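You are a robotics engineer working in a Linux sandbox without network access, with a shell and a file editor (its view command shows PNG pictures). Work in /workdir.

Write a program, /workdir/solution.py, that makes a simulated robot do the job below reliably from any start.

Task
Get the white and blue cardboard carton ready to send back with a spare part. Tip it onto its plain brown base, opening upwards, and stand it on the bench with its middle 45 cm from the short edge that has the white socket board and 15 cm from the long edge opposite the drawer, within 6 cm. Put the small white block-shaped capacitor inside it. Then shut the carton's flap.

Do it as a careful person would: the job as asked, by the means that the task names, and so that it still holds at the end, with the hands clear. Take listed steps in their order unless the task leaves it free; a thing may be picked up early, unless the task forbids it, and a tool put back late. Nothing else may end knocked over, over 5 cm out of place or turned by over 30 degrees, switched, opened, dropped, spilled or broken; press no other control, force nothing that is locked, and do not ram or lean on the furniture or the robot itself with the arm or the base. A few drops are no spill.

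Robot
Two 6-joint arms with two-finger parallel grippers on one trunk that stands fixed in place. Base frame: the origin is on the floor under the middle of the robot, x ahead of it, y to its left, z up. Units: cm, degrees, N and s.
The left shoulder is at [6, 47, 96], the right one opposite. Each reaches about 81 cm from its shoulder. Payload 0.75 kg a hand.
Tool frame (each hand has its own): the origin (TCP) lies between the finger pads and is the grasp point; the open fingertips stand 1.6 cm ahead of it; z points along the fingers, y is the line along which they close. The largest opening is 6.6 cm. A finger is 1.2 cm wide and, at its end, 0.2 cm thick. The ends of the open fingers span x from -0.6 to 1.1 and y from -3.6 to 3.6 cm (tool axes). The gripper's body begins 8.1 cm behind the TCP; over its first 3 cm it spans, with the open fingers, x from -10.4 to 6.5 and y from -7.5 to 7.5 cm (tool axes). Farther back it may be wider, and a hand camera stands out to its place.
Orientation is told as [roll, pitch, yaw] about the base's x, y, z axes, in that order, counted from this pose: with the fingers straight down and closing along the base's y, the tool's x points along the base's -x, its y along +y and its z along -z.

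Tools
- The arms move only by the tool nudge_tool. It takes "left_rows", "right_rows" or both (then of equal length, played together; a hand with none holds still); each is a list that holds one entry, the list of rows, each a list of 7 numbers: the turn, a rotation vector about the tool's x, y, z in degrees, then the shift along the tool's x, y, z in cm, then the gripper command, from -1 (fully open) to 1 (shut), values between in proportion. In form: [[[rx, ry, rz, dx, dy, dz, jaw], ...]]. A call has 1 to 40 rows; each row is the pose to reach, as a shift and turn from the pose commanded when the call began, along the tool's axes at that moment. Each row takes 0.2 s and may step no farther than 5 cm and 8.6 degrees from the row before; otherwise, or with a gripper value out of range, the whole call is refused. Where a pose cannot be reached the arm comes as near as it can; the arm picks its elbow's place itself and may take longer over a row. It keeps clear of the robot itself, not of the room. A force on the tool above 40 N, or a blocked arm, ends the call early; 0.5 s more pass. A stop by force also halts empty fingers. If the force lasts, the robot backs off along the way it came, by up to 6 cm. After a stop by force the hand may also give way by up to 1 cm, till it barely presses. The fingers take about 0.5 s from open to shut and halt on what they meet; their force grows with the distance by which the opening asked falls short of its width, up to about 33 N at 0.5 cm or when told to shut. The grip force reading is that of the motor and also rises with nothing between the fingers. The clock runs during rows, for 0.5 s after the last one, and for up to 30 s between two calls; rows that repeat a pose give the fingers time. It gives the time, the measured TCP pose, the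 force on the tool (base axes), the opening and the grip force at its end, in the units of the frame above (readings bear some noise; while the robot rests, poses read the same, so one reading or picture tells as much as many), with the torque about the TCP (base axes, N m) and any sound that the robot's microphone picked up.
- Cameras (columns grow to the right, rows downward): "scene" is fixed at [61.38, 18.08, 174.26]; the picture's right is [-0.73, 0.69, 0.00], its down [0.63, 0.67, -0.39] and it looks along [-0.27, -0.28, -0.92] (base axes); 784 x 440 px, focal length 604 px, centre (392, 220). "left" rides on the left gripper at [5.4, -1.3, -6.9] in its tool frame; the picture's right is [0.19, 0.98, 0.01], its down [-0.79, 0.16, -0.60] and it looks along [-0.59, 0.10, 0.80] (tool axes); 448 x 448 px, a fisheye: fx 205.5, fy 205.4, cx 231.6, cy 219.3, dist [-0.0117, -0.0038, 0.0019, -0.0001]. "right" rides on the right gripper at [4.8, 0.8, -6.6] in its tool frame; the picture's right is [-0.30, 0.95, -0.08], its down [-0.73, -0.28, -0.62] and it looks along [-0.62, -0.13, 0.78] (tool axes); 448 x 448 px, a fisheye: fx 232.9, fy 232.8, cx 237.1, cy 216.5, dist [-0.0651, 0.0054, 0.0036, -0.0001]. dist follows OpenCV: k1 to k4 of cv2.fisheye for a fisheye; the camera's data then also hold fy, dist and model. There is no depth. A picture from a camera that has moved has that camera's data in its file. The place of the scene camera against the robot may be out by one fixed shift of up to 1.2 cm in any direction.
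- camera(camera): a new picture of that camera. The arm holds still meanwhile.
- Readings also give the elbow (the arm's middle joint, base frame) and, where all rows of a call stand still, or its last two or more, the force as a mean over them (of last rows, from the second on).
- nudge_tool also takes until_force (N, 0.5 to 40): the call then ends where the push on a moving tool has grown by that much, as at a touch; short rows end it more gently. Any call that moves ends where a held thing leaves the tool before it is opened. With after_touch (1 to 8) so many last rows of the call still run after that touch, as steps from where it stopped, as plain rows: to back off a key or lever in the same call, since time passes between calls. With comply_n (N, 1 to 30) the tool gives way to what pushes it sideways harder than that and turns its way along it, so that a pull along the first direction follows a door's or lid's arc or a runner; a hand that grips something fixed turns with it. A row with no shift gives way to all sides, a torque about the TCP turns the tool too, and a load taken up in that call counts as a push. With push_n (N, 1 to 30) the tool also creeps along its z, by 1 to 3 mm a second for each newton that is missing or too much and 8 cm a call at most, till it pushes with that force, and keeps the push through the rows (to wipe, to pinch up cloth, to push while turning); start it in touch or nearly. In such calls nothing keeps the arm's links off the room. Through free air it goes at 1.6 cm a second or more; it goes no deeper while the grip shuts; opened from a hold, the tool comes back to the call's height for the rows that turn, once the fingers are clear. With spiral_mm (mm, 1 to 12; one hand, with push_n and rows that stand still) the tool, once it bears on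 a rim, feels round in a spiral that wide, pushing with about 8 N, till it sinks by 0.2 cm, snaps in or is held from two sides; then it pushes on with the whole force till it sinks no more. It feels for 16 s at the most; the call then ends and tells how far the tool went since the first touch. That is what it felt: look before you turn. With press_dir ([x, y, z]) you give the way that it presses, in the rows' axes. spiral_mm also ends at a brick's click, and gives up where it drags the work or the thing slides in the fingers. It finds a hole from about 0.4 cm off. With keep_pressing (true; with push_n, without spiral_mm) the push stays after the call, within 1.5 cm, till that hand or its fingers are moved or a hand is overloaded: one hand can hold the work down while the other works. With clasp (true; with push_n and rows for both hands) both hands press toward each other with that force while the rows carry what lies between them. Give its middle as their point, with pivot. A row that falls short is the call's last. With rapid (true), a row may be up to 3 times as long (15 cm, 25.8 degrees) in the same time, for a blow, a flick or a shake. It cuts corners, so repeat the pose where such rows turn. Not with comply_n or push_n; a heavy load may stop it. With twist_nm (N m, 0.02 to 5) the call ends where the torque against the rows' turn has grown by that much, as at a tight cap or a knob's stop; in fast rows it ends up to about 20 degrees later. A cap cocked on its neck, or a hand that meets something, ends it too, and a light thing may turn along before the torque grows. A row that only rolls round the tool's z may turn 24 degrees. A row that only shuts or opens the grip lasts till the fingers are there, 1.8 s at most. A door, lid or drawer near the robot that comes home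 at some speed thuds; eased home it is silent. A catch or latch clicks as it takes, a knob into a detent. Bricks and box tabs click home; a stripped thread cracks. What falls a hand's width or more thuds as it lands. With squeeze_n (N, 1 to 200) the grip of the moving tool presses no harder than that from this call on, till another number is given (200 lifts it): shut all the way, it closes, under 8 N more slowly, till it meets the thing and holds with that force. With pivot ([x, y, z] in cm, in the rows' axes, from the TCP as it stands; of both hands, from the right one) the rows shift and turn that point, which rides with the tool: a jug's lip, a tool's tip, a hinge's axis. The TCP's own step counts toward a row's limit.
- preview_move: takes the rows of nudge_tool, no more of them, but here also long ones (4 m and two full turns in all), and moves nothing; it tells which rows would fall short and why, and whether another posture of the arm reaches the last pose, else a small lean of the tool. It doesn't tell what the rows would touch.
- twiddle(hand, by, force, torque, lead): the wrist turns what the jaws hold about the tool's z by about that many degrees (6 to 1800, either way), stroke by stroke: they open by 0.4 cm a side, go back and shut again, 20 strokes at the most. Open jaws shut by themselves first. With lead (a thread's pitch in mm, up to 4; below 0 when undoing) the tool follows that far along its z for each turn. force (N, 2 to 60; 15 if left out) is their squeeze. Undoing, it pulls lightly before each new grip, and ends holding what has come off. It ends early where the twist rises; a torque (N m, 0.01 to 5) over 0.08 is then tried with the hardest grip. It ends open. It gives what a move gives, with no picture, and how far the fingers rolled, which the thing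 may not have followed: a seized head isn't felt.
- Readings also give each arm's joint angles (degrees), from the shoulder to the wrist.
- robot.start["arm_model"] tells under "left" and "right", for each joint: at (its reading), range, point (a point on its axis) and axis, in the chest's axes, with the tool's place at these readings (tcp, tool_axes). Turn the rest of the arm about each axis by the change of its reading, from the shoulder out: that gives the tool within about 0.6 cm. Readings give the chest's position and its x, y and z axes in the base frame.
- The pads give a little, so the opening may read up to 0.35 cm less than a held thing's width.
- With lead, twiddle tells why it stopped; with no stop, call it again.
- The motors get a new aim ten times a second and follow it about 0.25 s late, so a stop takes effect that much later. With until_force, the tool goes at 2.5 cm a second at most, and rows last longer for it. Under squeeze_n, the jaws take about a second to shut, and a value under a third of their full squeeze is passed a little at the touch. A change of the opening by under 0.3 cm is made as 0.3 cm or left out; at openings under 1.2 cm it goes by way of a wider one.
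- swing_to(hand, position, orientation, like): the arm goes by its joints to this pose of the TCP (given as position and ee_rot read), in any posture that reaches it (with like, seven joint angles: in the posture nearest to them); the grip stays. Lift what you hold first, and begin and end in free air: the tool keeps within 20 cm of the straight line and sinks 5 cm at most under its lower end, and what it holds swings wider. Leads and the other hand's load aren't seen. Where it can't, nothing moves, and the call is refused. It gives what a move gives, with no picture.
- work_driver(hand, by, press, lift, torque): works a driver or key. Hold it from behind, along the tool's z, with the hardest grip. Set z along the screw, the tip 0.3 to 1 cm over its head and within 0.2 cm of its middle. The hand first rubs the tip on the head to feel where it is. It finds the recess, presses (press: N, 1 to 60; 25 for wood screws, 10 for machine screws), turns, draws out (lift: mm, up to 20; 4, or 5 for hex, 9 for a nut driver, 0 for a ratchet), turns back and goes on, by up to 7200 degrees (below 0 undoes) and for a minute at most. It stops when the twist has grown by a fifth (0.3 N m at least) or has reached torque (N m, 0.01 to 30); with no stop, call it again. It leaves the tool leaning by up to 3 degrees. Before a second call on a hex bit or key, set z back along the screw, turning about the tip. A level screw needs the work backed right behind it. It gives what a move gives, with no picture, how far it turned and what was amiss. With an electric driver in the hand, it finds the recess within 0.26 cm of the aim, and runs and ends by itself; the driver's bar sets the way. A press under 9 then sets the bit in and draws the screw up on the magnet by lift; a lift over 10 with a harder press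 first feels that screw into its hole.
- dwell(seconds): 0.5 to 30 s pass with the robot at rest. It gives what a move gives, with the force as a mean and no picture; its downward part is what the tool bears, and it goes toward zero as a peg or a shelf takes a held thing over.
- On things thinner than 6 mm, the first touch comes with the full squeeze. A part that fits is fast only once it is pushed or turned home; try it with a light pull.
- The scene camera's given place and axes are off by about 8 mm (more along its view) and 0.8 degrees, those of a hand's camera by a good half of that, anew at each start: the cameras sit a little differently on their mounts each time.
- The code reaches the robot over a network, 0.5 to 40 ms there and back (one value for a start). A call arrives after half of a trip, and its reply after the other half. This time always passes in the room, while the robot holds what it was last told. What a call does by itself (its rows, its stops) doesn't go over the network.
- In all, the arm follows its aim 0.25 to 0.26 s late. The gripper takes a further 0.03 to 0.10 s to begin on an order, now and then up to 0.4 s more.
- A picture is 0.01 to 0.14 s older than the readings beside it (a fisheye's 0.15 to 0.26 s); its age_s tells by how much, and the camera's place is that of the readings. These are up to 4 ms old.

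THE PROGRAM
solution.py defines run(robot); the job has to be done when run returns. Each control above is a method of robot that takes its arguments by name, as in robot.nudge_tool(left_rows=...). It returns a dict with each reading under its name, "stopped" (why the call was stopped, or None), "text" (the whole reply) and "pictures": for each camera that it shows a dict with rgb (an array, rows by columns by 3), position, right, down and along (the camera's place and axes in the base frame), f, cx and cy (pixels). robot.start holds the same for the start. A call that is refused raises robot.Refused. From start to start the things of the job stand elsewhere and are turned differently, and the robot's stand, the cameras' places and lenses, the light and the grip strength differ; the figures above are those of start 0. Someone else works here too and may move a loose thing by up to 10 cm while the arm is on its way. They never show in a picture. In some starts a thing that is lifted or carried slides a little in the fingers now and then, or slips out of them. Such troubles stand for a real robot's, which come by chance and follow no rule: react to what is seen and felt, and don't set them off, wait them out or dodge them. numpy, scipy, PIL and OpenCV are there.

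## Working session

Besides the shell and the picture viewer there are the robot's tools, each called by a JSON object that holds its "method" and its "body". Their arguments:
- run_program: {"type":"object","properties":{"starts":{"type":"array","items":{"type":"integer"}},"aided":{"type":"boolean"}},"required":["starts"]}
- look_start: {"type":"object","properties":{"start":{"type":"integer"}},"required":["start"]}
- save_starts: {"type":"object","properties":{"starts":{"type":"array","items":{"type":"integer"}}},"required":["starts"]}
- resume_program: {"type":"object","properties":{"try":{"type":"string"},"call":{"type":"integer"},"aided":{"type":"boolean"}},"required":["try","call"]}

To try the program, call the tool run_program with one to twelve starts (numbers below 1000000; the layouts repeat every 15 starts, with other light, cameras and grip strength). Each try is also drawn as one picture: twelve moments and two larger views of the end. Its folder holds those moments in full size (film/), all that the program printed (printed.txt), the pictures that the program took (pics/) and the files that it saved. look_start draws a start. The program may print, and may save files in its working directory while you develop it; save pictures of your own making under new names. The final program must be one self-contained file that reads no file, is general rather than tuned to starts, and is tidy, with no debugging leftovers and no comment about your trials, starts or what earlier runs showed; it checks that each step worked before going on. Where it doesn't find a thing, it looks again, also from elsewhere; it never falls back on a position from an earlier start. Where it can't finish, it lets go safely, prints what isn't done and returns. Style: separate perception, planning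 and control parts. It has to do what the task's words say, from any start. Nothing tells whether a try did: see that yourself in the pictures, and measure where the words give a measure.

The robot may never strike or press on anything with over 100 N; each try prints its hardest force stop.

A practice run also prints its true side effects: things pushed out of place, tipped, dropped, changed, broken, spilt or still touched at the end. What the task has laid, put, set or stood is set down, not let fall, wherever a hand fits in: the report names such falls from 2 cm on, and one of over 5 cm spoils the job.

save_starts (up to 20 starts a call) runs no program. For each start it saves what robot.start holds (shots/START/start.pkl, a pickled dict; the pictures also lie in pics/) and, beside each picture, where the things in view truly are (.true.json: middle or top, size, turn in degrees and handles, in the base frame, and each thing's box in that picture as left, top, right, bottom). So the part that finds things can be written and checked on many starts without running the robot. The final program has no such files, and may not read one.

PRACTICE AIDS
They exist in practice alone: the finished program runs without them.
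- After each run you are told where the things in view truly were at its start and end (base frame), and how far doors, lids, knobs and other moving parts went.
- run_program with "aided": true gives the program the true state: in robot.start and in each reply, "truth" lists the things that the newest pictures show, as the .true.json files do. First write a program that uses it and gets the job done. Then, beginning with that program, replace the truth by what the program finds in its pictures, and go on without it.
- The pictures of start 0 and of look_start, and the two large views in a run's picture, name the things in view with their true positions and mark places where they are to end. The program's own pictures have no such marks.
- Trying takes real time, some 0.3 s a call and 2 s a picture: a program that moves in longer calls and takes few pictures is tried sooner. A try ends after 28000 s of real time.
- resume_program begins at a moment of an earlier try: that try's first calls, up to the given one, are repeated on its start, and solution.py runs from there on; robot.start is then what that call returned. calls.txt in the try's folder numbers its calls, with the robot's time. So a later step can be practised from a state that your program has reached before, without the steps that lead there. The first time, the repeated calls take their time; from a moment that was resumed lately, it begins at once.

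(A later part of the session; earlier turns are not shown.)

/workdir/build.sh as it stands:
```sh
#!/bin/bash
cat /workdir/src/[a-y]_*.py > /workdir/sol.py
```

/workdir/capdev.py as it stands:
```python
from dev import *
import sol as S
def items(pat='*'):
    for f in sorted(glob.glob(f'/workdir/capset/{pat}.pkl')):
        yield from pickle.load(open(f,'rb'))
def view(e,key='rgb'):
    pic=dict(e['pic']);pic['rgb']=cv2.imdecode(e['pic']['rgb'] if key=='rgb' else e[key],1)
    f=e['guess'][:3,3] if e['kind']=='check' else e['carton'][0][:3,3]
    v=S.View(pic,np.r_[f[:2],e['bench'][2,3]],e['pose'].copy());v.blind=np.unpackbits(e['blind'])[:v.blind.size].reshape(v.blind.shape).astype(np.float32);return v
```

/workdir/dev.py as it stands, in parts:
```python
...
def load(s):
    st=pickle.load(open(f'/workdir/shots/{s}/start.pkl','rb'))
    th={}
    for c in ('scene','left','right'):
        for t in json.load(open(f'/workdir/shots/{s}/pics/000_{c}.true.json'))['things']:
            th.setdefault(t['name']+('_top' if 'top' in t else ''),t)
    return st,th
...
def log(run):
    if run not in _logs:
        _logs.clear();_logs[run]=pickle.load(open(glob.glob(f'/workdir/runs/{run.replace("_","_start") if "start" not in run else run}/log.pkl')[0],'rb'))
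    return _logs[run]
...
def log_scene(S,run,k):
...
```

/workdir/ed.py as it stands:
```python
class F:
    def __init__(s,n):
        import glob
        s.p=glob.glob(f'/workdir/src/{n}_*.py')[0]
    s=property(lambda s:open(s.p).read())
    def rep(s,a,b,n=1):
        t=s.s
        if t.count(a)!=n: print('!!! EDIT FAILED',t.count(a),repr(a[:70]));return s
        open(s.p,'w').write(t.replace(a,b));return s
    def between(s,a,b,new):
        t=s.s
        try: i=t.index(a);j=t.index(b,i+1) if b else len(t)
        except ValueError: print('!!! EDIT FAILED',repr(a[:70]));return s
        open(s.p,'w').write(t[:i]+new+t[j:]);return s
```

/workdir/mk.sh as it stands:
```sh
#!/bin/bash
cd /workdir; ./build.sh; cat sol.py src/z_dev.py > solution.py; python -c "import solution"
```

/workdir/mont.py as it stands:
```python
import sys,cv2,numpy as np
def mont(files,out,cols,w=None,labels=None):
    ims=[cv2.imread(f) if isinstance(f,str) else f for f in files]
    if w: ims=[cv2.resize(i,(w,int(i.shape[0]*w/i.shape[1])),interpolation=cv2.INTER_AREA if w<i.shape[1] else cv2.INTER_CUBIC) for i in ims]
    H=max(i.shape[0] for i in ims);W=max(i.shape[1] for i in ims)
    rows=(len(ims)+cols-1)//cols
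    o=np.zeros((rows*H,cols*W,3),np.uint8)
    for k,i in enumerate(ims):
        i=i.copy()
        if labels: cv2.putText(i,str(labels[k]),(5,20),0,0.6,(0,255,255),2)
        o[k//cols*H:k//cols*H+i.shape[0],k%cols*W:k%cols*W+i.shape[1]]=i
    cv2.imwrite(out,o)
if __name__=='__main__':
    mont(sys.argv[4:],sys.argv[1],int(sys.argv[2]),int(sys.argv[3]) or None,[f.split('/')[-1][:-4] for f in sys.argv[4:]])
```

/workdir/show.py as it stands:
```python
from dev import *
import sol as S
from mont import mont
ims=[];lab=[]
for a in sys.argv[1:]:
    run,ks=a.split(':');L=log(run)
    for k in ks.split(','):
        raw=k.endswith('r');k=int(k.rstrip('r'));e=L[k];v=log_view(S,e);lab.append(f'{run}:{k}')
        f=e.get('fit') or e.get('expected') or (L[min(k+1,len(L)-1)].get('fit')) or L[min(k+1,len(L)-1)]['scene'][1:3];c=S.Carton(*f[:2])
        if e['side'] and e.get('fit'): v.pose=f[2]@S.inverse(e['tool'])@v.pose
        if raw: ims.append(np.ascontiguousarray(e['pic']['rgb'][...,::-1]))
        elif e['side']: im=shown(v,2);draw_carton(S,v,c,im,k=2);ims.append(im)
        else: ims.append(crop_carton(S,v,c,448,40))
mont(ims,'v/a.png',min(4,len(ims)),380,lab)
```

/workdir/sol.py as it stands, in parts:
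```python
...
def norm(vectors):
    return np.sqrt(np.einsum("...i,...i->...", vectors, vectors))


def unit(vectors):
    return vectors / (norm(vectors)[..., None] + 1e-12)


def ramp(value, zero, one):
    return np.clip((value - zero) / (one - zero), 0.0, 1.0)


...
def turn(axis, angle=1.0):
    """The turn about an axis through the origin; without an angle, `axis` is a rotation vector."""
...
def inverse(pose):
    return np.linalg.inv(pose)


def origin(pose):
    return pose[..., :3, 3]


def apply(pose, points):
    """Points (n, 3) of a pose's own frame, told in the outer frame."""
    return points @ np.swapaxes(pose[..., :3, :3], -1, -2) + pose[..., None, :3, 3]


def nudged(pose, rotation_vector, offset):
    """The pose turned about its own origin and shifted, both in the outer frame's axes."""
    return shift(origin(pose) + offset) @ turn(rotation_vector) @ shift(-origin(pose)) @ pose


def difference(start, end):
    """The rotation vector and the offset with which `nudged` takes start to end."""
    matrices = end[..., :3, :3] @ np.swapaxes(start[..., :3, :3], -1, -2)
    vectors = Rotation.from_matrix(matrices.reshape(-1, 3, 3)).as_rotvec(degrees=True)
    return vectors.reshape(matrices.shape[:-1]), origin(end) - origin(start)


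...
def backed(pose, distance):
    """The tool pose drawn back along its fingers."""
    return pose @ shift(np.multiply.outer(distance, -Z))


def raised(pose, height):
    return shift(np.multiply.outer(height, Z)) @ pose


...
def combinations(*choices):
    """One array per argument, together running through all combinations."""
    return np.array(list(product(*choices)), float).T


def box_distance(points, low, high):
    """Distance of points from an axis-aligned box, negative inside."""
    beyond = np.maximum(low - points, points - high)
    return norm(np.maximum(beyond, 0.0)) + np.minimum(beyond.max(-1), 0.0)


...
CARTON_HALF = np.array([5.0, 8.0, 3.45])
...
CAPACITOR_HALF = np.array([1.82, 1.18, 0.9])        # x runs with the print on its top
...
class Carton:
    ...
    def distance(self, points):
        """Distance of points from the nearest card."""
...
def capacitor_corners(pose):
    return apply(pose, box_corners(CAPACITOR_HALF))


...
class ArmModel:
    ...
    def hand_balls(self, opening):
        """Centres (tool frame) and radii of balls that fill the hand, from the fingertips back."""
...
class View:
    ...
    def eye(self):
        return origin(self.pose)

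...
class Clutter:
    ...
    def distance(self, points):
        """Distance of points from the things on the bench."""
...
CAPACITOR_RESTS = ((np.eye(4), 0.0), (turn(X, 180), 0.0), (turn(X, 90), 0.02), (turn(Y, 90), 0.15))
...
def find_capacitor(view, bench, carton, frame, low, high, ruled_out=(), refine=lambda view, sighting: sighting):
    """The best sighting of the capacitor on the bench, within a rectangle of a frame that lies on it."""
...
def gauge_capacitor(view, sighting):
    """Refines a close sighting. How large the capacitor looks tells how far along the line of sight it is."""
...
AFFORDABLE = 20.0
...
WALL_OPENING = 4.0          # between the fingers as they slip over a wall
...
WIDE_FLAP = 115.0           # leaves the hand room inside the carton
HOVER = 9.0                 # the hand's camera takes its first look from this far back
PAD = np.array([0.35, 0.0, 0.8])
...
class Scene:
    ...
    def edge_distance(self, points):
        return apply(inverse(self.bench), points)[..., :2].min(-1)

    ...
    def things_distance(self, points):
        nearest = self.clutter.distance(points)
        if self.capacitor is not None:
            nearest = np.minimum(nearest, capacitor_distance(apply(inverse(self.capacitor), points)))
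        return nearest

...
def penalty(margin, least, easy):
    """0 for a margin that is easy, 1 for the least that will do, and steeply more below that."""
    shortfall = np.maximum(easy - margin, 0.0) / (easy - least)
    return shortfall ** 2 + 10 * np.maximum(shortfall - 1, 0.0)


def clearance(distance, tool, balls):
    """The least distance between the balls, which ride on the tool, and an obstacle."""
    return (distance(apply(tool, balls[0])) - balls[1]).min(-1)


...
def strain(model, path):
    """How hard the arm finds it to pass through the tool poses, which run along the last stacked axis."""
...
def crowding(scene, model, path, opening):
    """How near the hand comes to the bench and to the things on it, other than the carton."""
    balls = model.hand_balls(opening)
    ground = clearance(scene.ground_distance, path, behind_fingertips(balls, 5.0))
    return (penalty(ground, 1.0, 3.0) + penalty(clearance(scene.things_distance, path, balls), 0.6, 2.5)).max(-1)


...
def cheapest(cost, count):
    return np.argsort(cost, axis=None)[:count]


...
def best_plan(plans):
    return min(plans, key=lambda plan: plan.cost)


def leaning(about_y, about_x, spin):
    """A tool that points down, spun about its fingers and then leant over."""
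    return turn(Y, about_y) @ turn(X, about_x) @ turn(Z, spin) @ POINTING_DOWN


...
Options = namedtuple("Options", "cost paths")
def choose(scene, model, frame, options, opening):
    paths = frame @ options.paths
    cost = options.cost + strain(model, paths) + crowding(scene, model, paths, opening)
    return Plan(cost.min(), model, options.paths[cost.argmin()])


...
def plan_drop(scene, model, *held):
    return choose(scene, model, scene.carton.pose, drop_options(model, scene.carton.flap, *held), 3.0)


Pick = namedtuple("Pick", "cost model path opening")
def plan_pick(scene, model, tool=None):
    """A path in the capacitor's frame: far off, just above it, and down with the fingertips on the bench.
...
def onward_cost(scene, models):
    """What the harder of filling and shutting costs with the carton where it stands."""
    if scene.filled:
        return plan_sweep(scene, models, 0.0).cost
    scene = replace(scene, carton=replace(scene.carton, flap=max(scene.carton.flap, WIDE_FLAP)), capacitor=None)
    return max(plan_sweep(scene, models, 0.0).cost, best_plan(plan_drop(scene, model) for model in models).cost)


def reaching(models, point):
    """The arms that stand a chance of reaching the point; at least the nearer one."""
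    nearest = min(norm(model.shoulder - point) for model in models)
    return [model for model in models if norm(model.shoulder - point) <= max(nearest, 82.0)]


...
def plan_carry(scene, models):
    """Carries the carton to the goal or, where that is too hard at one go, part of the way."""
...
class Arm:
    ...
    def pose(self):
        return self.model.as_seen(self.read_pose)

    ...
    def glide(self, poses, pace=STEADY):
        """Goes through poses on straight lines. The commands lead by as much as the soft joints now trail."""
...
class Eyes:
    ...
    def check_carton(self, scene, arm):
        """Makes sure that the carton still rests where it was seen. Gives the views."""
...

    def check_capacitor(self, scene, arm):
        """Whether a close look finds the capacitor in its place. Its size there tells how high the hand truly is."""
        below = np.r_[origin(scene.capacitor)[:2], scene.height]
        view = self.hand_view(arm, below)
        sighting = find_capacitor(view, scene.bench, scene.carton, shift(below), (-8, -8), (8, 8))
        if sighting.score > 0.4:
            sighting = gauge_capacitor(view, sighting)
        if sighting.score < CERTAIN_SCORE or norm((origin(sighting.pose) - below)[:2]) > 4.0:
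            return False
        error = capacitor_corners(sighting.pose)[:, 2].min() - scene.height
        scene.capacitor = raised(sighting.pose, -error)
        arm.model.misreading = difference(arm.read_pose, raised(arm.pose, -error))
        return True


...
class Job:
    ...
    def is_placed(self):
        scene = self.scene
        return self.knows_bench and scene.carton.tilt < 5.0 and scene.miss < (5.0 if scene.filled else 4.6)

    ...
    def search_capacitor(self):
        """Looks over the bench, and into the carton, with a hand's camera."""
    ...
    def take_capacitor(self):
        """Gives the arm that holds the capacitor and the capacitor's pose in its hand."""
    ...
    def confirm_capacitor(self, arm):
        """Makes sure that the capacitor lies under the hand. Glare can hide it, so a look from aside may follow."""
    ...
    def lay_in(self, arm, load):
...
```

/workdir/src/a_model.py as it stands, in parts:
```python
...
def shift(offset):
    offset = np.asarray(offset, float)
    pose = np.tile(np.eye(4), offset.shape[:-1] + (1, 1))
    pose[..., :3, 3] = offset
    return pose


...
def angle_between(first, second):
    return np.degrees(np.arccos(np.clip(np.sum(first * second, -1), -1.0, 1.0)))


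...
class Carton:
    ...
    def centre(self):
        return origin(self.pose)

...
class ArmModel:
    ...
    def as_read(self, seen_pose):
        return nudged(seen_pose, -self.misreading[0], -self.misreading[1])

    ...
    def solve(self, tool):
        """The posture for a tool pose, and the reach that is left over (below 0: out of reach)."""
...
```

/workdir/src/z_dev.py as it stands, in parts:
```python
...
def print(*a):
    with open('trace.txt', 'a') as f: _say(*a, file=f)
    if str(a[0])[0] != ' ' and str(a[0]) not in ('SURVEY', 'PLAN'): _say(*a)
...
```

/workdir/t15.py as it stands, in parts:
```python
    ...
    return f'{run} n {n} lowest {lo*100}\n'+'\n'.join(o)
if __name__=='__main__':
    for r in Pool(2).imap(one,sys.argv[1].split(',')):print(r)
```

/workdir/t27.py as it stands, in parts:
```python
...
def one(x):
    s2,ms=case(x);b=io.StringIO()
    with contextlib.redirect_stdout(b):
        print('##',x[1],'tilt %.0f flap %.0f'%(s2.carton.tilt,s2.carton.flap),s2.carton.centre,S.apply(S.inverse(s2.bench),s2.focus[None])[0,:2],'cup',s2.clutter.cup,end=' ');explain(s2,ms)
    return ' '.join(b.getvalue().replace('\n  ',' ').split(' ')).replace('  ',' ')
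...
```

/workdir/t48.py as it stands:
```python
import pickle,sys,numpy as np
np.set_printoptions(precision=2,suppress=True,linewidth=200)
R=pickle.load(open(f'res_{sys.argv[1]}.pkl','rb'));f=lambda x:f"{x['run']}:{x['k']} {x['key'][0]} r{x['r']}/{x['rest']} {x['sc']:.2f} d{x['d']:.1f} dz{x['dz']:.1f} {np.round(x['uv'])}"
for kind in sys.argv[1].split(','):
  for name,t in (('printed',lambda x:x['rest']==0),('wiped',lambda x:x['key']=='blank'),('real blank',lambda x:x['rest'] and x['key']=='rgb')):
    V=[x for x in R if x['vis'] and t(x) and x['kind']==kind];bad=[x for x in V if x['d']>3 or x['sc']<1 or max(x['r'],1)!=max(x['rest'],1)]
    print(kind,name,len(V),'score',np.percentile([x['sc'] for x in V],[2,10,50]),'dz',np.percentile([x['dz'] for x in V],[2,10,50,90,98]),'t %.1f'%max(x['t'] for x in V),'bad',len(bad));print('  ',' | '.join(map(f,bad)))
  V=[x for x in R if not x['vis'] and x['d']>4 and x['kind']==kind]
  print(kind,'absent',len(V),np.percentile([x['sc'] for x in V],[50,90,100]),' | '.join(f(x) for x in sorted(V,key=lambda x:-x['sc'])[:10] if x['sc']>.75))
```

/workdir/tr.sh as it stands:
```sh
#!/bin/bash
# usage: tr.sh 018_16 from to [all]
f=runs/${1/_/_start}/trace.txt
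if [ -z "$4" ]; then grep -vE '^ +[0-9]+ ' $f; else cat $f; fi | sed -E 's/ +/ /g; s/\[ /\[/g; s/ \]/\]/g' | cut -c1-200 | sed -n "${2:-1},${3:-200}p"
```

```bash
cd /workdir && python - <<'E'
from ed import F
f=F('g')
f.rep('''        sighting = find_capacitor(view, scene.bench, scene.carton, scene.bench, (-4, -4), (72, 44),
                                  () if view.is_close else scene.ruled_out)''','''        sighting = find_capacitor(view, scene.bench, scene.carton, scene.bench, (-4, -4), (72, 44), scene.ruled_out)''')
f.rep('''shift(below), (-8, -8), (8, 8))
        if sighting.score > 0.4:
            sighting = gauge_capacitor(view, sighting)
''','''shift(below), (-8, -8), (8, 8),
                                  refine=gauge_capacitor)
''')
E
./build.sh; time OMP_NUM_THREADS=1 OPENBLAS_NUM_THREADS=1 python t47.py survey,search 2; python t48.py survey,search
```

```text
survey printed 105 score [1.1  1.22 1.65] dz [-0.  0.  0.  0.  0.] t 2.1 bad 2
   030_232:3 r r1/0 0.92 d1.2 dz0.0 [30. 16.] | 031_241:37 r r0/0 1.10 d59.7 dz0.0 [72. 41.]
survey wiped 95 score [1.24 1.44 1.56] dz [0. 0. 0. 0. 0.] t 2.2 bad 1
   031_241:19 b r0/1 1.11 d59.3 dz0.0 [72. 41.]
survey real blank 11 score [1.2  1.43 1.55] dz [-0.63 -0.02 -0.02 -0.   -0.  ] t 2.1 bad 0
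   
survey absent 80 [0.72 0.86 1.09] 031_241:61 r r0/0 1.09 d42.7 dz-0.2 [72. 41.] | 034_276:41 r r0/0 0.97 d15.1 dz-0.2 [53. 29.] | 029_230:36 r r0/0 0.95 d16.5 dz-0.2 [52. 29.] | 030_233:34 r r0/0 0.91 d16.4 dz-0.1 [51. 30.] | 037_1008:3 r r0/0 0.90 d31.5 dz-0.0 [52. 29.] | 037_1008:34 r r0/0 0.89 d19.0 dz-0.1 [52. 29.] | 034_275:34 r r0/0 0.88 d18.3 dz-0.1 [53. 30.] | 034_281:3 r r0/0 0.86 d37.6 dz0.0 [55. 32.] | 032_249:48 r r0/0 0.86 d18.8 dz-0.1 [52. 29.] | 035_282:34 r r0/0 0.86 d16.5 dz-0.1 [52. 29.]
search printed 28 score [1.02 1.17 1.4 ] dz [-0.  -0.   0.3  1.2  1.5] t 4.6 bad 1
   029_223:2 r r1/0 0.98 d0.1 dz0.3 [34.  2.]
search wiped 25 score [1.19 1.38 1.52] dz [0.  0.  0.6 1.2 1.5] t 4.8 bad 0
   
search real blank 8 score [1.01 1.26 1.54] dz [-0.02 -0.02 -0.   -0.   -0.  ] t 4.6 bad 1
   037_1006:51 r r1/1 0.95 d1.2 dz-0.0 [15. 11.]
search absent 39 [0.66 0.79 0.92] 035_301:2 r r1/0 0.92 d40.4 dz-0.0 [67.  3.] | 033_258:2 r r1/0 0.82 d36.0 dz0.0 [68.  4.] | 033_267:2 r r0/0 0.81 d32.2 dz0.0 [51. 29.] | 032_251:2 r r1/0 0.79 d35.5 dz-0.0 [62.  2.] | 037_1008:2 r r0/0 0.79 d34.4 dz-0.0 [53. 32.] | 029_220:2 r r1/0 0.78 d38.0 dz-0.0 [28. 41.] | 033_251:2 r r1/0 0.77 d35.5 dz-0.0 [62.  2.]
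real	8m16.981s
user	16m12.668s
sys	0m7.270s
```

```bash
cd /workdir && cat > t49.py <<'E'
from dev import *
import sol as S,os
from sol import *
from multiprocessing import Pool
np.set_printoptions(precision=1,suppress=True,linewidth=200)
runs=[f'034_{i}' for i in range(270,282)]+['035_282','035_283','035_284']
def get(run):
    f=f'capset/scene_{run}.pk'
    if not os.path.exists(f):
        L=log(run);k=next(k for k,e in enumerate(L) if 'check_capacitor' in e['who'])-1
        pickle.dump(log_scene(S,run,k),open(f,'wb'))
    return pickle.load(open(f,'rb'))
def poses(sc,n,seed=0):
    rng=np.random.default_rng(seed);out=[];sc0=replace(sc,capacitor=None)
    while len(out)<n:
        rest=CAPACITOR_RESTS[rng.choice(3,p=[.6,.25,.15])][0]
        P=sc.bench@shift([*rng.uniform([14,2],[48,24]),np.abs(rest[2,:3])@CAPACITOR_HALF])@turn(Z,rng.uniform(0,360))@rest
        c=capacitor_corners(P);g=sc.carton.distance(c).min()
        if .1<g<5 and sc0.things_distance(c).min()>.5 and box_distance(apply(inverse(sc.carton.pose),c),-CARTON_HALF-[0,0,2],CARTON_HALF).min()>0: out.append((g,P))
    return sorted(out,key=lambda x:x[0])
def do(run):
    sc,ms=get(run);dr=[plan_drop(sc,m).cost for m in ms];o=[]
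    for g,P in poses(sc,12):
        s=replace(sc,capacitor=P);c=[plan_pick(s,m).cost if m in reaching(ms,origin(P)) else 99 for m in ms]
        o.append((g,min(x for x,d in zip(c,dr) if d<max(3,min(dr)+.1)),min(c)))
    return np.array(o)
if __name__=='__main__':
    R=Pool(2).map(do,runs,1)
    for r,o in zip(runs,R): print(r,np.minimum(o[:,1],99),'any',np.minimum(o[:,2],99)[o[:,1]>3])
    A=np.vstack(R)
    for lo,hi in((0,1),(1,2),(2,3.5),(3.5,5)):
        m=(A[:,0]>lo)&(A[:,0]<=hi);print(lo,hi,m.sum(),[(t,np.mean(A[m,1]<t).round(2).item(),np.mean(A[m,2]<t).round(2).item()) for t in(1.5,3,6,20)])
E
time OMP_NUM_THREADS=1 OPENBLAS_NUM_THREADS=1 python t49.py
```

```text
034_270 [0.7 1.  2.8 2.2 4.3 3.9 1.  1.4 2.  0.1 0.3 0.3] any [4.3 3.9]
034_271 [2.  3.9 9.6 0.6 9.2 0.6 1.1 0.4 0.6 0.7 0.  1.3] any [3.9 9.6 9.2]
034_272 [22.4  4.1  4.2 28.2  2.4 33.1 20.4 38.5  0.1  4.7  0.6  0.4] any [22.4  4.1  4.2 28.2 33.1 20.4 38.5  4.7]
034_273 [ 1.5 23.9 12.2  0.8  4.1  2.   0.8  2.7 14.8  5.   0.2 12. ] any [23.9 12.2  4.1 14.8  5.  12. ]
034_274 [2.7 2.3 2.5 8.9 2.3 1.9 3.6 0.4 9.8 0.8 0.4 0.3] any [8.9 3.6 9.8]
034_275 [ 9.4 10.4  0.5  1.6  1.4  1.4  1.5  0.4  0.3  1.2  0.1  0.8] any [ 9.4 10.4]
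034_276 [7.7 7.4 1.1 4.2 6.2 3.5 4.  1.9 0.4 0.4 0.5 0.4] any [7.7 7.4 4.2 6.2 3.5 4. ]
034_277 [2.6 6.2 4.4 0.8 2.1 1.2 3.6 1.9 1.  1.7 0.  0.4] any [6.2 4.4 3.6]
034_278 [13.9  1.9  2.   5.8 20.  25.6  7.5  0.6  0.3  3.  14.6  1. ] any [13.9  5.8 20.  25.6  7.5  3.  14.6]
034_279 [12.4  1.9  1.1  2.4 28.9 30.2  4.9  2.   1.   3.   4.7  0.2] any [12.4 28.9 30.2  4.9  4.7]
034_280 [0.6 4.7 1.5 2.1 6.2 4.4 3.6 0.4 2.6 0.6 0.2 0.5] any [4.7 6.2 4.4 3.6]
034_281 [43.7 54.2  1.1 31.9 65.6  6.1 42.7  2.2 59.8  6.7  0.2  0.7] any [43.7 54.2 31.9 65.6  6.1 42.7 59.8  6.7]
035_282 [2.  1.1 2.3 0.  1.  1.9 1.3 1.  1.6 0.1 1.7 0.3] any []
035_283 [2.2 2.9 2.4 5.1 2.5 8.9 4.3 0.3 1.1 2.2 0.8 0.2] any [5.1 8.9 4.3]
035_284 [9.8 0.8 1.2 3.  0.5 1.7 1.2 1.  0.5 2.8 0.  0.2] any [9.8]
0 1 39 [(1.5, 0.13, 0.13), (3, 0.44, 0.44), (6, 0.62, 0.62), (20, 0.9, 0.9)]
1 2 46 [(1.5, 0.35, 0.35), (3, 0.57, 0.57), (6, 0.67, 0.67), (20, 0.83, 0.83)]
2 3.5 50 [(1.5, 0.5, 0.52), (3, 0.76, 0.76), (6, 0.92, 0.92), (20, 0.94, 0.94)]
3.5 5 45 [(1.5, 0.71, 0.71), (3, 0.84, 0.84), (6, 0.91, 0.91), (20, 1.0, 1.0)]
real	0m28.179s
user	0m49.540s
sys	0m2.445s
```

```bash
cd /workdir && n=$(./tr.sh 038_311 1 900 a | grep -n "SURVEY 40" | cut -d: -f1); ./tr.sh 038_311 $n $((n+48)) a | grep -vE "ease_off|drop" | cut -c1-110; grep -h "take_capacitor.grip" runs/038_*/trace.txt | awk '{for(i=1;i<=NF;i++) if($i=="w") w=$(i+1); if (w<3.5) printf "%s/%s ", w, $NF}'; python show.py 038_311:41r,42r,44r,48r
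```

```text
SURVEY 40 [62.3 -15.4 79.6] tilt 0.2 flap 114.9 | true low 76.5 tilt 0.1 flap 114.4 err [-0.2 -0.2 0.3][-1.7 0
PLAN take the capacitor right 2.5 z [-0.1 -0.6 -0.8]
 167 go.swing r 26 t 350.4 [50.4 -5.1 87.3] F [-17. -12. 2.] w 5.5 g 0.1 
 168 take_capacitor.grip r 3 t 352.5 [50.4 -5.1 87.2] F [-4. -3. -2.] w 6.5 g 0.0 
PLAN take the capacitor right 2.4 z [-0.1 -0.6 -0.8]
 170 take_capacitor.glide r 7 t 355.4 [51.9 0.1 81.9] F [-20. -16. 4.] w 6.5 g 0.0 
PLAN take the capacitor right 2.5 z [-0.1 -0.6 -0.8]
 172 take_capacitor.glide r 3 t 357.5 [52.5 0.7 81.3] F [-21. -16. 5.] w 6.5 g 0.1 
 173 touch.glide r 5 t 359.1 [52.5 0.8 79.4] F [6. 4. 5.] w 6.5 g 0.1 
 174 touch.glide r 3 t 360.2 [52.5 0.7 79.] F [3. 1. 4.] w 6.5 g 0.1 
 175 touch.glide r 3 t 361.4 [52.4 0.7 78.4] F [-10. -10. 5.] w 6.5 g 0.2 
 176 touch.glide r 3 t 362.5 [52.4 0.7 78.2] F [-9. -8. 6.] w 6.5 g 0.0 
 177 touch.glide r 3 t 363.6 [52.4 0.7 78.2] F [-15. -14. 11.] w 6.5 g 0.6 
 185 take_capacitor.grip r 3 t 373.1 [52.6 0.9 79.] F [7. 6. -1.] w 3.79 g 7.4 
 186 take_capacitor.glide r 5 t 374.7 [52.4 0.7 81.9] F [20. 16. -9.] w 3.79 g 7.5 
PLAN reach into the carton right 1.5 z [-0.3 -0.4 -0.9]
 187 go.swing r 30 t 381.8 [63.2 -15.6 87.8] F [5. 4. 6.] w 3.79 g 7.3 
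 188 settle.glide r 3 t 382.9 [63.1 -15.8 87.7] F [5. 3. -5.] w 3.79 g 7.4 
 refit 44 [97. 25. 97. 50.] [62.3 -15.3 79.6] tilt 0.1 flap 114.9 | true low 76.5 tilt 0.1 flap 114.4 err [-0.
 191 settle.glide r 4 t 384.8 [64. -15.7 89.2] F [-27. -16. -3.] w 3.79 g 8.1 
 192 settle.glide r 8 t 386.9 [64.2 -15.7 85.] F [5. 4. 5.] w 3.79 g 7.3 
 refit 46 [98. 26. 97. 48.] [62.3 -15.3 79.6] tilt 0.0 flap 114.5 | true low 76.5 tilt 0.1 flap 114.4 err [-0.
 195 settle.glide r 3 t 388.6 [64.1 -16. 84.4] F [13. 9. 1.] w 3.79 g 7.4 
 196 touch.glide r 5 t 390.1 [64.1 -16.1 81.5] F [1. 0. 5.] w 3.79 g 7.8 
 197 touch.glide r 3 t 391.2 [64. -16.1 81.1] F [7. 4. 3.] w 3.79 g 7.7 
 198 touch.glide r 3 t 392.4 [64. -16.1 80.8] F [5. 3. 5.] w 3.79 g 7.7 
 199 touch.glide r 3 t 393.5 [64. -16.2 80.5] F [6. 3. 5.] w 3.79 g 7.8 
 200 touch.glide r 3 t 394.6 [63.9 -16.2 80.] F [-8. -3. 4.] w 3.79 g 7.6 
 201 touch.glide r 3 t 395.8 [63.9 -16.2 79.8] F [-4. -2. 4.] w 3.79 g 7.6 
 202 lay_in.grip r 3 t 397.5 [63.9 -16.2 79.8] F [-2. -0. -1.] w 4.78 g 0.2 
 203 lay_in.glide r 13 t 400.7 [63.9 -16.1 87.9] F [-2. -0. -9.] w 4.78 g 0.1 
 refit 48 [98. 25. 99. 53.] [62.1 -15.4 79.6] tilt 0.1 flap 114.4 | true low 76.5 tilt 0.1 flap 114.4 err [-0.
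 206 go.glide r 3 t 402.4 [63.8 -16.2 88.6] F [-2. -0. -9.] w 4.78 g 0.0 
 207 go.swing r 21 t 407.2 [33.1 -44. 117.7] F [10. 2. 9.] w 4.78 g 0.1 
 208 go.swing r 8 t 409.4 [19.3 -47.4 118.7] F [8. 2. 11.] w 4.78 g 0.0 
SURVEY 49 [62.2 -15.4 79.6] tilt 0.2 flap 114.5 | true low 76.5 tilt 0.1 flap 114.4 err [-0.2 -0.2 -0.][-1.6 0
PLAN shut the flap right 1.2 z [0.1 -0.9 -0.3]
 210 approach_carton.grip r 3 t 414.4 [19.1 -47.3 118.7] F [5. -2. 7.] w 0.0 g 24.3 
2.37/7.2 2.46/6.8 1.76/7.2 2.35/7.1 2.35/6.8 2.47/8.0 2.38/6.6 0.0/0.1 0.0/0.4 2.57/5.4 0.0/0.0 2.54/7.2 2.42/9.0 2.37/7.6 1.76/7.5 2.35/7.6 1.76/7.7 2.35/8.1 2.45/7.1 2.37/7.3 2.44/7.8 2.37/7.7 2.52/6.8 2.45/8.3 2.36/7.4 2.45/8.3 2.42/7.7 2.35/8.2 2.36/8.4 2.57/9.0 2.44/7.2 1.74/6.6 
```

View /workdir/v/a.png

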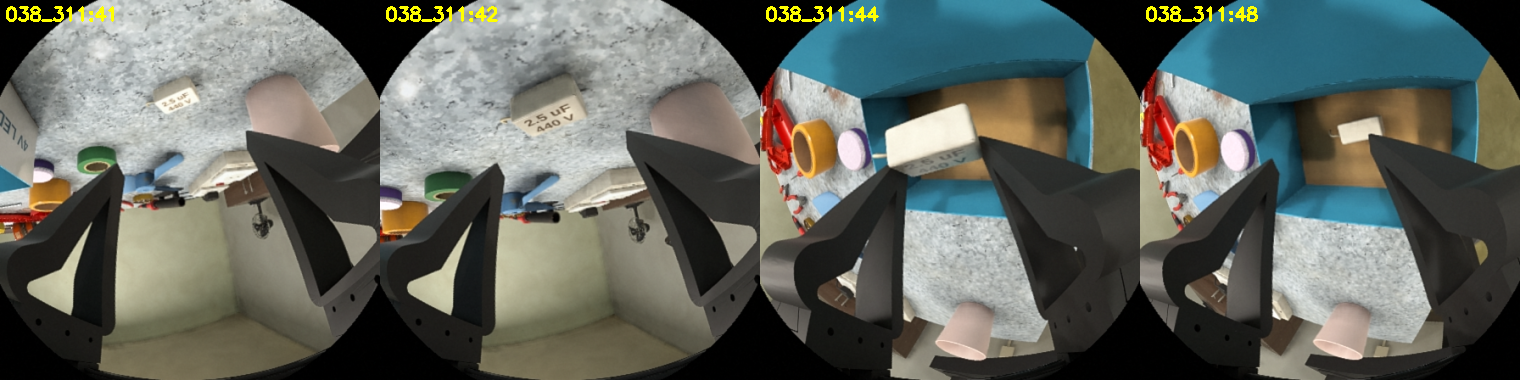

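```bash
cd /workdir && python - <<'E'
from ed import F
e=F('e')
e.between('Pick = namedtuple(','# ---- Carrying the carton by a wall','''Pick = namedtuple("Pick", "cost model path opening")
# Whether the fingers close on the capacitor's ends, by how much they are wider than it before, and the cost.
CAPACITOR_GRIPS = ((False, 3.0, 0.0), (False, 1.8, 0.6), (True, 2.9, 1.8))


def pick_options(scene, model, lengthwise, play, extra):
    """Paths in the capacitor's frame: far off, just above it, and down with the fingertips on the bench.
    Their costs leave the carton out. Gives them and the fingers' opening."""
    rotation = scene.capacitor[:3, :3]
    upright = np.abs(rotation[2]).argmax()
    axis = np.delete(np.arange(3), upright)[0 if lengthwise else 1]
    opening = 2 * CAPACITOR_HALF[axis] + play
    pitch, lean, spin, skew = combinations(range(-60, 61, 10), range(-18, 19, 6), (0, 180), range(-24, 25, 12))
    across = np.degrees(np.arctan2(-rotation[0, axis], rotation[1, axis]))
    poses = shift(origin(scene.capacitor)) @ turn(Z, across + skew) @ leaning(pitch, lean, spin) @ shift(-PAD)
    poses = raised(poses, scene.height - clearance(lambda points: points[..., 2], poses, model.hand_balls(opening)))
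    above = raised(poses, 3.5)
    paths = np.stack([backed(above, HOVER), above, poses], 1)
    upper_bite = 2 * CAPACITOR_HALF[upright] - (opening - play / 2) * np.abs(poses[:, 2, 1])
    cost = extra + 0.8 * (pitch / 45) ** 2 + (lean / 16) ** 2 + 0.4 * (skew / 12) ** 2 + penalty(upper_bite, 0.5, 1.0)
    cost += 0.35 * (poses[:, :3, 0] @ rotation[:, 0] < 0)       # a lead on the camera's side has less room in the carton
    cost += strain(model, paths) + crowding(replace(scene, capacitor=None), model, paths, opening)
    return Options(cost, inverse(scene.capacitor) @ paths), opening


def hemming(model, carton, capacitor, paths, opening):
    """How much the carton is in the way of the hand, and of its camera's sight, on paths to the capacitor."""
    sight = origin(paths @ model.camera_mount)[..., None, :] * np.linspace([0.2], [0.9], 8)
    return (penalty(clearance(carton.distance, capacitor @ paths, model.hand_balls(opening)), 0.6, 2.5)
            + ramp(carton.distance(apply(capacitor, sight)).min(-1), 1.8, 0.6)).max(-1)


def plan_pick(scene, model, tool=None):
    """With the pose of a tool that is already near, the path keeps to about its orientation."""
    picks = []
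    for grip in CAPACITOR_GRIPS:
        (cost, paths), opening = pick_options(scene, model, *grip)
        cost += hemming(model, scene.carton, scene.capacitor, paths, opening)
        if tool is not None:
            cost += (norm(difference(tool, scene.capacitor @ paths[:, 0])[0]) / 18) ** 2
        picks.append(Pick(cost.min(), model, paths[cost.argmin()], opening))
    return best_plan(picks)


def hindrance(scene, model, poses):
    """For each of these poses of the carton, how much more it costs to take the capacitor than without a carton."""
    if scene.capacitor is None:
        return np.zeros(len(poses))
    (cost, paths), opening = pick_options(scene, model, *CAPACITOR_GRIPS[0])
    some = cheapest(cost, 60)
    carton = Carton(np.eye(4), max(scene.carton.flap, WIDE_FLAP))
    hemmed = hemming(model, carton, (inverse(poses) @ scene.capacitor)[:, None, None], paths[some], opening)
    return (cost[some] + hemmed).min(-1) - cost.min()


def plan_lift(scene, model, tool):
    """The tool pose at the end of a straight lift that takes the load away from the bench's edge and the carton."""
    offsets = np.column_stack(combinations(range(-6, 7, 3), range(0, 10, 3), [4.0])) @ scene.bench[:3, :3].T
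    paths = shift(offsets[:, None] * np.linspace([0.25], [1.0], 4)) @ tool
    cost = 0.03 * norm(offsets) + ramp(scene.edge_distance(origin(paths[:, -1])), 11.0, 0.0)
    cost += 2 * penalty(clearance(scene.carton.distance, paths, model.hand_balls(3.0)), 0.0, 5.0).mean(-1)
    return choose(scene, model, np.eye(4), Options(cost, paths), 3.0).path[-1]


''')
e.rep('''            costs.append((options.cost[some] + strain(model, paths)).min(-1))
''','''            costs.append((options.cost[some] + strain(model, paths)).min(-1))
        filling[-1] += np.minimum(hindrance(scene, model, poses), 4.0)
''')
F('f').rep('200.0, 9.0','200.0, 12.0')
g=F('g')
g.rep('''        self.knows_bench = False
''','''        self.knows_bench = False
        self.has_made_room = False          # the carton was stood with the capacitor's present place in mind
''')
g.rep('''        if self.is_placed() and onward_cost(scene, self.models) < AFFORDABLE:
''','''        if self.is_placed() and onward_cost(scene, self.models) < AFFORDABLE and not self.needs_room():
''')
g.rep('''    def undone(self):''','''    def needs_room(self):
        """Whether the capacitor has come to lie so near the carton that the carton had better be stood anew."""
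        scene = self.scene
        return not self.has_made_room and all(hindrance(scene, model, scene.carton.pose[None])[0] > 1.5
                                              for model in reaching(self.models, scene.focus))

    def undone(self):''')
g.rep('''        arm.grip(WALL_OPENING)
        self.leave_carton(arm, hold)

    def leave_carton''','''        arm.grip(WALL_OPENING)
        self.has_made_room = True
        self.leave_carton(arm, hold)

    def leave_carton''')
g.rep('''        scene = self.scene
        if scene.capacitor is None:
            self.search_capacitor()
        if not scene.filled:
            self.lay_in(*self.take_capacitor())
''','''        scene, self.has_made_room = self.scene, False
        if scene.capacitor is None:
            self.search_capacitor()
        if not scene.filled:
            self.lay_in(*self.take_capacitor())
''')
g.rep('''        arm.grip(pick.opening)
        self.confirm_capacitor(arm)
''','''        arm.grip(pick.opening)
        if scene.carton.distance(capacitor_corners(scene.capacitor)).min() < 6.0:
            self.eyes.check_carton(scene, arm)
        self.confirm_capacitor(arm)
''')
g.rep('''arm.glide(scene.capacitor @ pick.path[1:2])''','''arm.glide(scene.capacitor @ pick.path[:2])''')
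g.rep('''        arm.glide([raised(down, 4.0)], arm.SLOW)
''','''        arm.glide([plan_lift(scene, arm.model, arm.pose)], arm.SLOW)
''')
E
./build.sh; awk 'length>120' sol.py; cat > t50.py <<'E'
from t49 import *
import time
def do(run):
    sc,ms=get(run);dr=[plan_drop(sc,m).cost for m in ms];o=[];m0=ms[int(np.argmin(dr))]
    pk=plan_pick(sc,m0);d=sc.capacitor@pk.path[-1];l=plan_lift(replace(sc,capacitor=None),m0,d)
    txt=f"{run} pick {pk.cost:.1f} lift {apply(inverse(sc.bench),origin(np.array([d,l])))[:,:2].ravel()}"
    for g,P in poses(sc,12)[::2]:
        s=replace(sc,capacitor=P);c=plan_pick(s,m0).cost;h=min(hindrance(s,m,s.carton.pose[None])[0] for m in reaching(ms,s.focus));c2=c;cc=0
        if h>1.5:
            t=time.time();pl=plan_carry(s,ms);t=time.time()-t;s2=replace(s,carton=replace(s.carton,pose=pl.target));c2=plan_pick(s2,m0).cost;cc=pl.cost
            txt+=f" | {c:.1f}->{c2:.1f} ({cc:.1f})"
        else: txt+=f" | {c:.1f}"
    return txt
for t in Pool(2).map(do,runs,1): print(t)
E
time OMP_NUM_THREADS=1 OPENBLAS_NUM_THREADS=1 python t50.py
```

```text
    cost += 0.35 * (poses[:, :3, 0] @ rotation[:, 0] < 0)       # a lead on the camera's side has less room in the carton
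034_270 pick 0.2 lift [30.4  5.  27.4 11. ] | 0.7 | 3.4->1.0 (0.7) | 6.2->2.5 (0.0) | 1.0->0.4 (0.8) | 2.3 | 0.4
034_271 pick 1.1 lift [26.   2.7 23.  11.7] | 2.4->0.1 (0.1) | 11.9->1.7 (1.6) | 11.5->0.5 (1.5) | 1.2 | 0.7 | 0.0
034_272 pick 0.0 lift [23.2  2.9 23.2  5.9] | 20.7->21.6 (0.4) | 6.1->8.4 (0.4) | 3.0->0.5 (0.5) | 20.7->12.4 (0.5) | 0.1 | 0.6
034_273 pick 0.0 lift [31.1  5.4 31.1  5.4] | 2.1->1.3 (0.5) | 14.7->15.2 (0.5) | 5.1->3.1 (0.5) | 0.9 | 12.8->12.5 (0.3) | 0.2
034_274 pick 1.8 lift [24.2  5.4 27.2 11.4] | 3.4->1.1 (0.5) | 3.5->0.6 (0.3) | 2.5 | 4.5->1.8 (0.0) | 11.8->3.2 (0.6) | 0.4
034_275 pick 0.0 lift [29.1  2.3 29.1  8.3] | 13.7->2.2 (0.8) | 0.6 | 2.0 | 1.6 | 0.4 | 0.1
034_276 pick 0.0 lift [28.5  6.6 28.5 12.6] | 8.6->2.0 (0.0) | 1.3 | 10.0->3.0 (0.0) | 4.9->1.0 (0.4) | 0.4 | 0.6
034_277 pick 0.2 lift [30.4 16.1 27.4 16.1] | 3.4->0.1 (1.0) | 4.8->0.5 (0.6) | 2.7->0.2 (0.2) | 4.5 | 1.1 | 0.0
034_278 pick 0.0 lift [26.6  8.9 26.6  8.9] | 16.5->19.2 (0.4) | 2.6->0.5 (0.5) | 19.0->20.9 (0.5) | 10.0->7.1 (0.4) | 0.3 | 13.6
034_279 pick 0.0 lift [19.8  2.7 19.8  2.7] | 14.9->15.8 (0.6) | 1.1 | 19.8->25.1 (0.7) | 5.6->3.6 (0.4) | 1.1 | 4.7
034_280 pick 0.0 lift [31.7  3.  28.7 12. ] | 0.7 | 1.7 | 9.2->0.3 (0.1) | 4.4->0.5 (1.3) | 2.8 | 0.2
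034_281 pick 0.0 lift [26.9  7.  26.9  7. ] | 34.6->34.5 (0.1) | 1.1 | 51.3->48.9 (1.1) | 31.5->31.4 (0.6) | 39.9->38.6 (0.1) | 0.2
035_282 pick 0.0 lift [28.1  6.8 28.1 12.8] | 2.4->0.2 (0.1) | 3.0->1.5 (1.0) | 1.0->0.4 (1.0) | 1.3->0.2 (0.2) | 2.1->0.3 (0.4) | 1.8
035_283 pick 2.0 lift [33.1  2.4 30.1 11.4] | 2.8->1.3 (0.0) | 2.5->0.3 (0.2) | 3.2->0.7 (0.5) | 7.5->0.9 (1.0) | 1.1->0.5 (0.0) | 0.8
035_284 pick 0.0 lift [15.5  2.5 21.5  8.5] | 12.0->11.9 (0.3) | 1.8->1.1 (1.2) | 0.5 | 1.8->0.5 (0.9) | 0.5 | 0.0
real	2m11.487s
user	3m45.455s
sys	0m29.579s
```

```bash
cd /workdir && cat > t51.py <<'E'
from t49 import *
for run in ['034_272','034_273','034_278','034_279','034_281','035_284']:
    sc,ms=get(run);dr=[plan_drop(sc,m).cost for m in ms];m=ms[int(np.argmin(dr))]
    print(run,m.side,'shoulders uv',apply(inverse(sc.bench),np.array([x.shoulder for x in ms])).ravel(),'carton',apply(inverse(sc.bench),sc.carton.centre[None])[0,:2],'drop',np.array(dr))
    for g,P in poses(sc,12)[::2]:
        s=replace(sc,capacitor=P);p=plan_pick(s,m)
        if p.cost>6:
            w=P@p.path;print('  uv',apply(inverse(sc.bench),origin(P)[None])[0,:2],'dist %.0f cost %.1f strain %.1f crowd %.1f hem %.1f'%(norm((origin(P)-m.shoulder)[:2]),p.cost,strain(m,w),crowding(replace(s,capacitor=None),m,w,p.opening),hemming(m,s.carton,P,p.path,p.opening)),'spare',m.solve(m.as_read(w))[1],'tilt %.0f'%angle_between(w[-1,:3,2],-Z),p.opening,'free %.1f'%min(pick_options(s,m,*g)[0].cost.min() for g in CAPACITOR_GRIPS))
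E
python t51.py
```

```text
034_272 right shoulders uv [-40.1  15.3  19.8  25.7 -51.8  19.8] carton [45.  11.9] drop [151.4   1.3]
  uv [44.2 22.5] dist 77 cost 20.7 strain 2.1 crowd 7.3 hem 7.6 spare [ 7.1  0.2 -0. ] tilt 60 6.54 free 12.2
  uv [39.  17.6] dist 71 cost 6.1 strain 0.2 crowd 0.1 hem 2.8 spare [7.1 2.  1.9] tilt 40 6.54 free 3.2
  uv [38.8 22.4] dist 75 cost 20.7 strain 1.7 crowd 7.3 hem 8.3 spare [10.   2.5  2.3] tilt 60 6.54 free 11.8
034_273 right shoulders uv [-43.1  19.   19.9  21.3 -49.4  19.9] carton [45.3 12.1] drop [206.1   1.4]
  uv [37.9 20.1] dist 71 cost 14.7 strain 1.3 crowd 1.4 hem 8.0 spare [7.6 1.  0.8] tilt 51 6.54 free 6.7
  uv [35.3 23.1] dist 74 cost 12.8 strain 1.4 crowd 7.2 hem 0.4 spare [8.  0.9 0.8] tilt 60 6.54 free 12.5
034_278 right shoulders uv [-42.6  18.9  19.2  23.7 -47.7  19.2] carton [45.4 11.8] drop [167.5   1.3]
  uv [44.2 22.5] dist 73 cost 16.5 strain 2.0 crowd 0.7 hem 9.6 spare [7.3 0.5 0.3] tilt 52 6.54 free 6.9
  uv [43.4 23.6] dist 74 cost 19.0 strain 1.2 crowd 7.3 hem 6.8 spare [7.9 1.  0.9] tilt 60 6.54 free 10.5
  uv [39.  17.6] dist 67 cost 10.0 strain 0.5 crowd 0.0 hem 7.3 spare [4.4 1.  1.1] tilt 30 6.54 free 2.7
  uv [38.8 22.4] dist 72 cost 13.6 strain 0.8 crowd 7.3 hem 0.6 spare [7.  1.4 1.2] tilt 60 6.54 free 6.0
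034_279 right shoulders uv [-42.5  16.5  18.8  22.5 -51.4  18.8] carton [45.2 11.2] drop [185.    1.6]
  uv [37.9 20.1] dist 73 cost 14.9 strain 1.9 crowd 2.1 hem 7.7 spare [7.3 0.7 0.5] tilt 50 6.54 free 6.1
  uv [39.6 22.1] dist 76 cost 19.8 strain 2.4 crowd 7.3 hem 6.0 spare [8.2 0.7 0.5] tilt 61 6.54 free 13.2
034_281 right shoulders uv [-41.2  18.   19.7  22.  -51.6  19.7] carton [45.  11.6] drop [169.1   1.5]
  uv [44.2 22.5] dist 77 cost 34.6 strain 13.9 crowd 7.3 hem 9.2 spare [ 6.7 -1.  -1.2] tilt 61 6.54 free 25.1
  uv [47.8 22.9] dist 79 cost 51.3 strain 25.9 crowd 7.3 hem 13.2 spare [ 5.9 -2.  -2.2] tilt 62 6.54 free 38.1
  uv [40.3 23.5] dist 77 cost 31.5 strain 12.3 crowd 7.2 hem 8.0 spare [ 7.  -0.7 -1. ] tilt 61 5.359999999999999 free 23.5
  uv [43.4 23.6] dist 78 cost 39.9 strain 20.3 crowd 7.3 hem 8.6 spare [ 6.2 -1.6 -1.8] tilt 60 6.54 free 31.3
035_284 right shoulders uv [-45.6  14.6  19.3  26.9 -45.2  19.3] carton [45. 15.] drop [214.1   1.1]
  uv [40.3 23.5] dist 70 cost 12.0 strain 1.3 crowd 0.2 hem 7.0 spare [5.9 0.4 0.3] tilt 43 5.359999999999999 free 4.2
```

```bash
cd /workdir && python - <<'E'
from ed import F
e=F('e')
e.rep('''< 0)       # a lead on the camera's side has less room in the carton''','''< 0)       # the carton has less room on the camera's side''')
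e.between('''    offsets = np.column_stack(combinations(range(-6, 7, 3)''','''    cost += 2 * penalty(clearance(scene.carton.distance, paths, model.hand_balls(3.0))''','''    aside, inward, rise, lean = combinations(range(-6, 7, 3), range(0, 10, 3), [4.0], (0, 12, 24))
    offsets = np.column_stack([aside, inward, rise]) @ scene.bench[:3, :3].T
    turns = lean[:, None] * unit(np.cross(tool[:3, 2], origin(tool) - model.shoulder))      # which ease the reach
    progress = np.linspace([0.25], [1.0], 4)
    paths = nudged(tool, turns[:, None] * progress, offsets[:, None] * progress)
    cost = 0.03 * norm(offsets) + 0.005 * lean + 1.5 * ramp(scene.edge_distance(origin(paths[:, -1])), 10.0, 0.0)
''')
e.rep('''< 0)       # the carton has less room on the camera's side''','''< 0)       # so that the lead ends up where there is room''')
E
./build.sh; awk 'length>120' sol.py; python - <<'E'
from t49 import *
for run in runs:
    sc,ms=get(run);m0=min(ms,key=lambda m:plan_drop(sc,m).cost)
    pk=plan_pick(sc,m0);d=sc.capacitor@pk.path[-1];l=plan_lift(replace(sc,capacitor=None),m0,d)
    print(f"{run} pick {pk.cost:.1f} op {pk.opening:.1f} z {pk.path[-1][:3,2]} y {pk.path[-1][:3,1]} lift {apply(inverse(sc.bench),origin(np.array([d,l])))[:,:2].ravel()} {norm(difference(d,l)[0]):.0f}")
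E
sed -i 's/^_USE_TRUTH = True/_USE_TRUTH = False/; s/rng.uniform(\[22, 9, 5.5\], \[34, 16, 6.5\]/rng.uniform([24, 10, 5.0], [36, 15, 6.5]/; s/rng.uniform(58, 70, 400)/rng.uniform(66, 76, 400)/' src/z_extra.tumble; cat src/z_extra.base src/z_extra.tumble > src/z_extra.txt; echo 'Job.MOST_STEPS = 14' >> src/z_extra.txt; ./mk.sh
```

```text
034_270 pick 0.2 op 5.4 z [-0.3 -0.  -0.9] y [-0. -1.  0.] lift [30.4  5.  27.4 11. ] 0
034_271 pick 1.1 op 5.4 z [-0.5 -0.2 -0.9] y [ 0.3 -1.   0.1] lift [26.   2.7 20.   8.7] 12
034_272 pick 0.0 op 5.4 z [-0.  0. -1.] y [-0. -1.  0.] lift [23.2  2.9 23.2 11.9] 24
034_273 pick 0.0 op 5.4 z [ 0.2  0.  -1. ] y [-0. -1. -0.] lift [31.1  5.4 31.1 11.4] 12
034_274 pick 1.8 op 5.4 z [ 0.3  0.3 -0.9] y [ 0.3 -0.9 -0.2] lift [24.2  5.4 27.2 11.4] 0
034_275 pick 0.0 op 5.4 z [-0.  0. -1.] y [-0. -1.  0.] lift [29.1  2.3 26.1 11.3] 12
034_276 pick 0.0 op 5.4 z [-0.  0. -1.] y [-0. -1.  0.] lift [28.5  6.6 28.5  9.6] 0
034_277 pick 0.2 op 5.4 z [-0.3  0.  -0.9] y [-0. -1.  0.] lift [30.4 16.1 27.4 16.1] 0
034_278 pick 0.0 op 5.4 z [ 0.2 -0.  -1. ] y [-0. -1. -0.] lift [26.6  8.9 26.6 11.9] 12
034_279 pick 0.0 op 5.4 z [-0. -0. -1.] y [ 0. -1.  0.] lift [19.8  2.7 22.8 11.7] 24
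034_280 pick 0.0 op 5.4 z [-0.  0. -1.] y [-0. -1.  0.] lift [31.7  3.  28.7 12. ] 0
034_281 pick 0.0 op 5.4 z [-0.2  0.  -1. ] y [-0. -1.  0.] lift [26.9  7.  26.9 10. ] 12
035_282 pick 0.0 op 5.4 z [-0.  0. -1.] y [-0. -1.  0.] lift [28.1  6.8 28.1  9.8] 0
035_283 pick 2.0 op 4.2 z [ 0.2 -0.2 -1. ] y [-0.  -1.   0.2] lift [33.1  2.4 30.1 11.4] 0
035_284 pick 0.0 op 5.4 z [-0.  0. -1.] y [-0. -1.  0.] lift [15.5  2.5 18.5 11.5] 12cat: src/z_extra.base: No such file or directory
```

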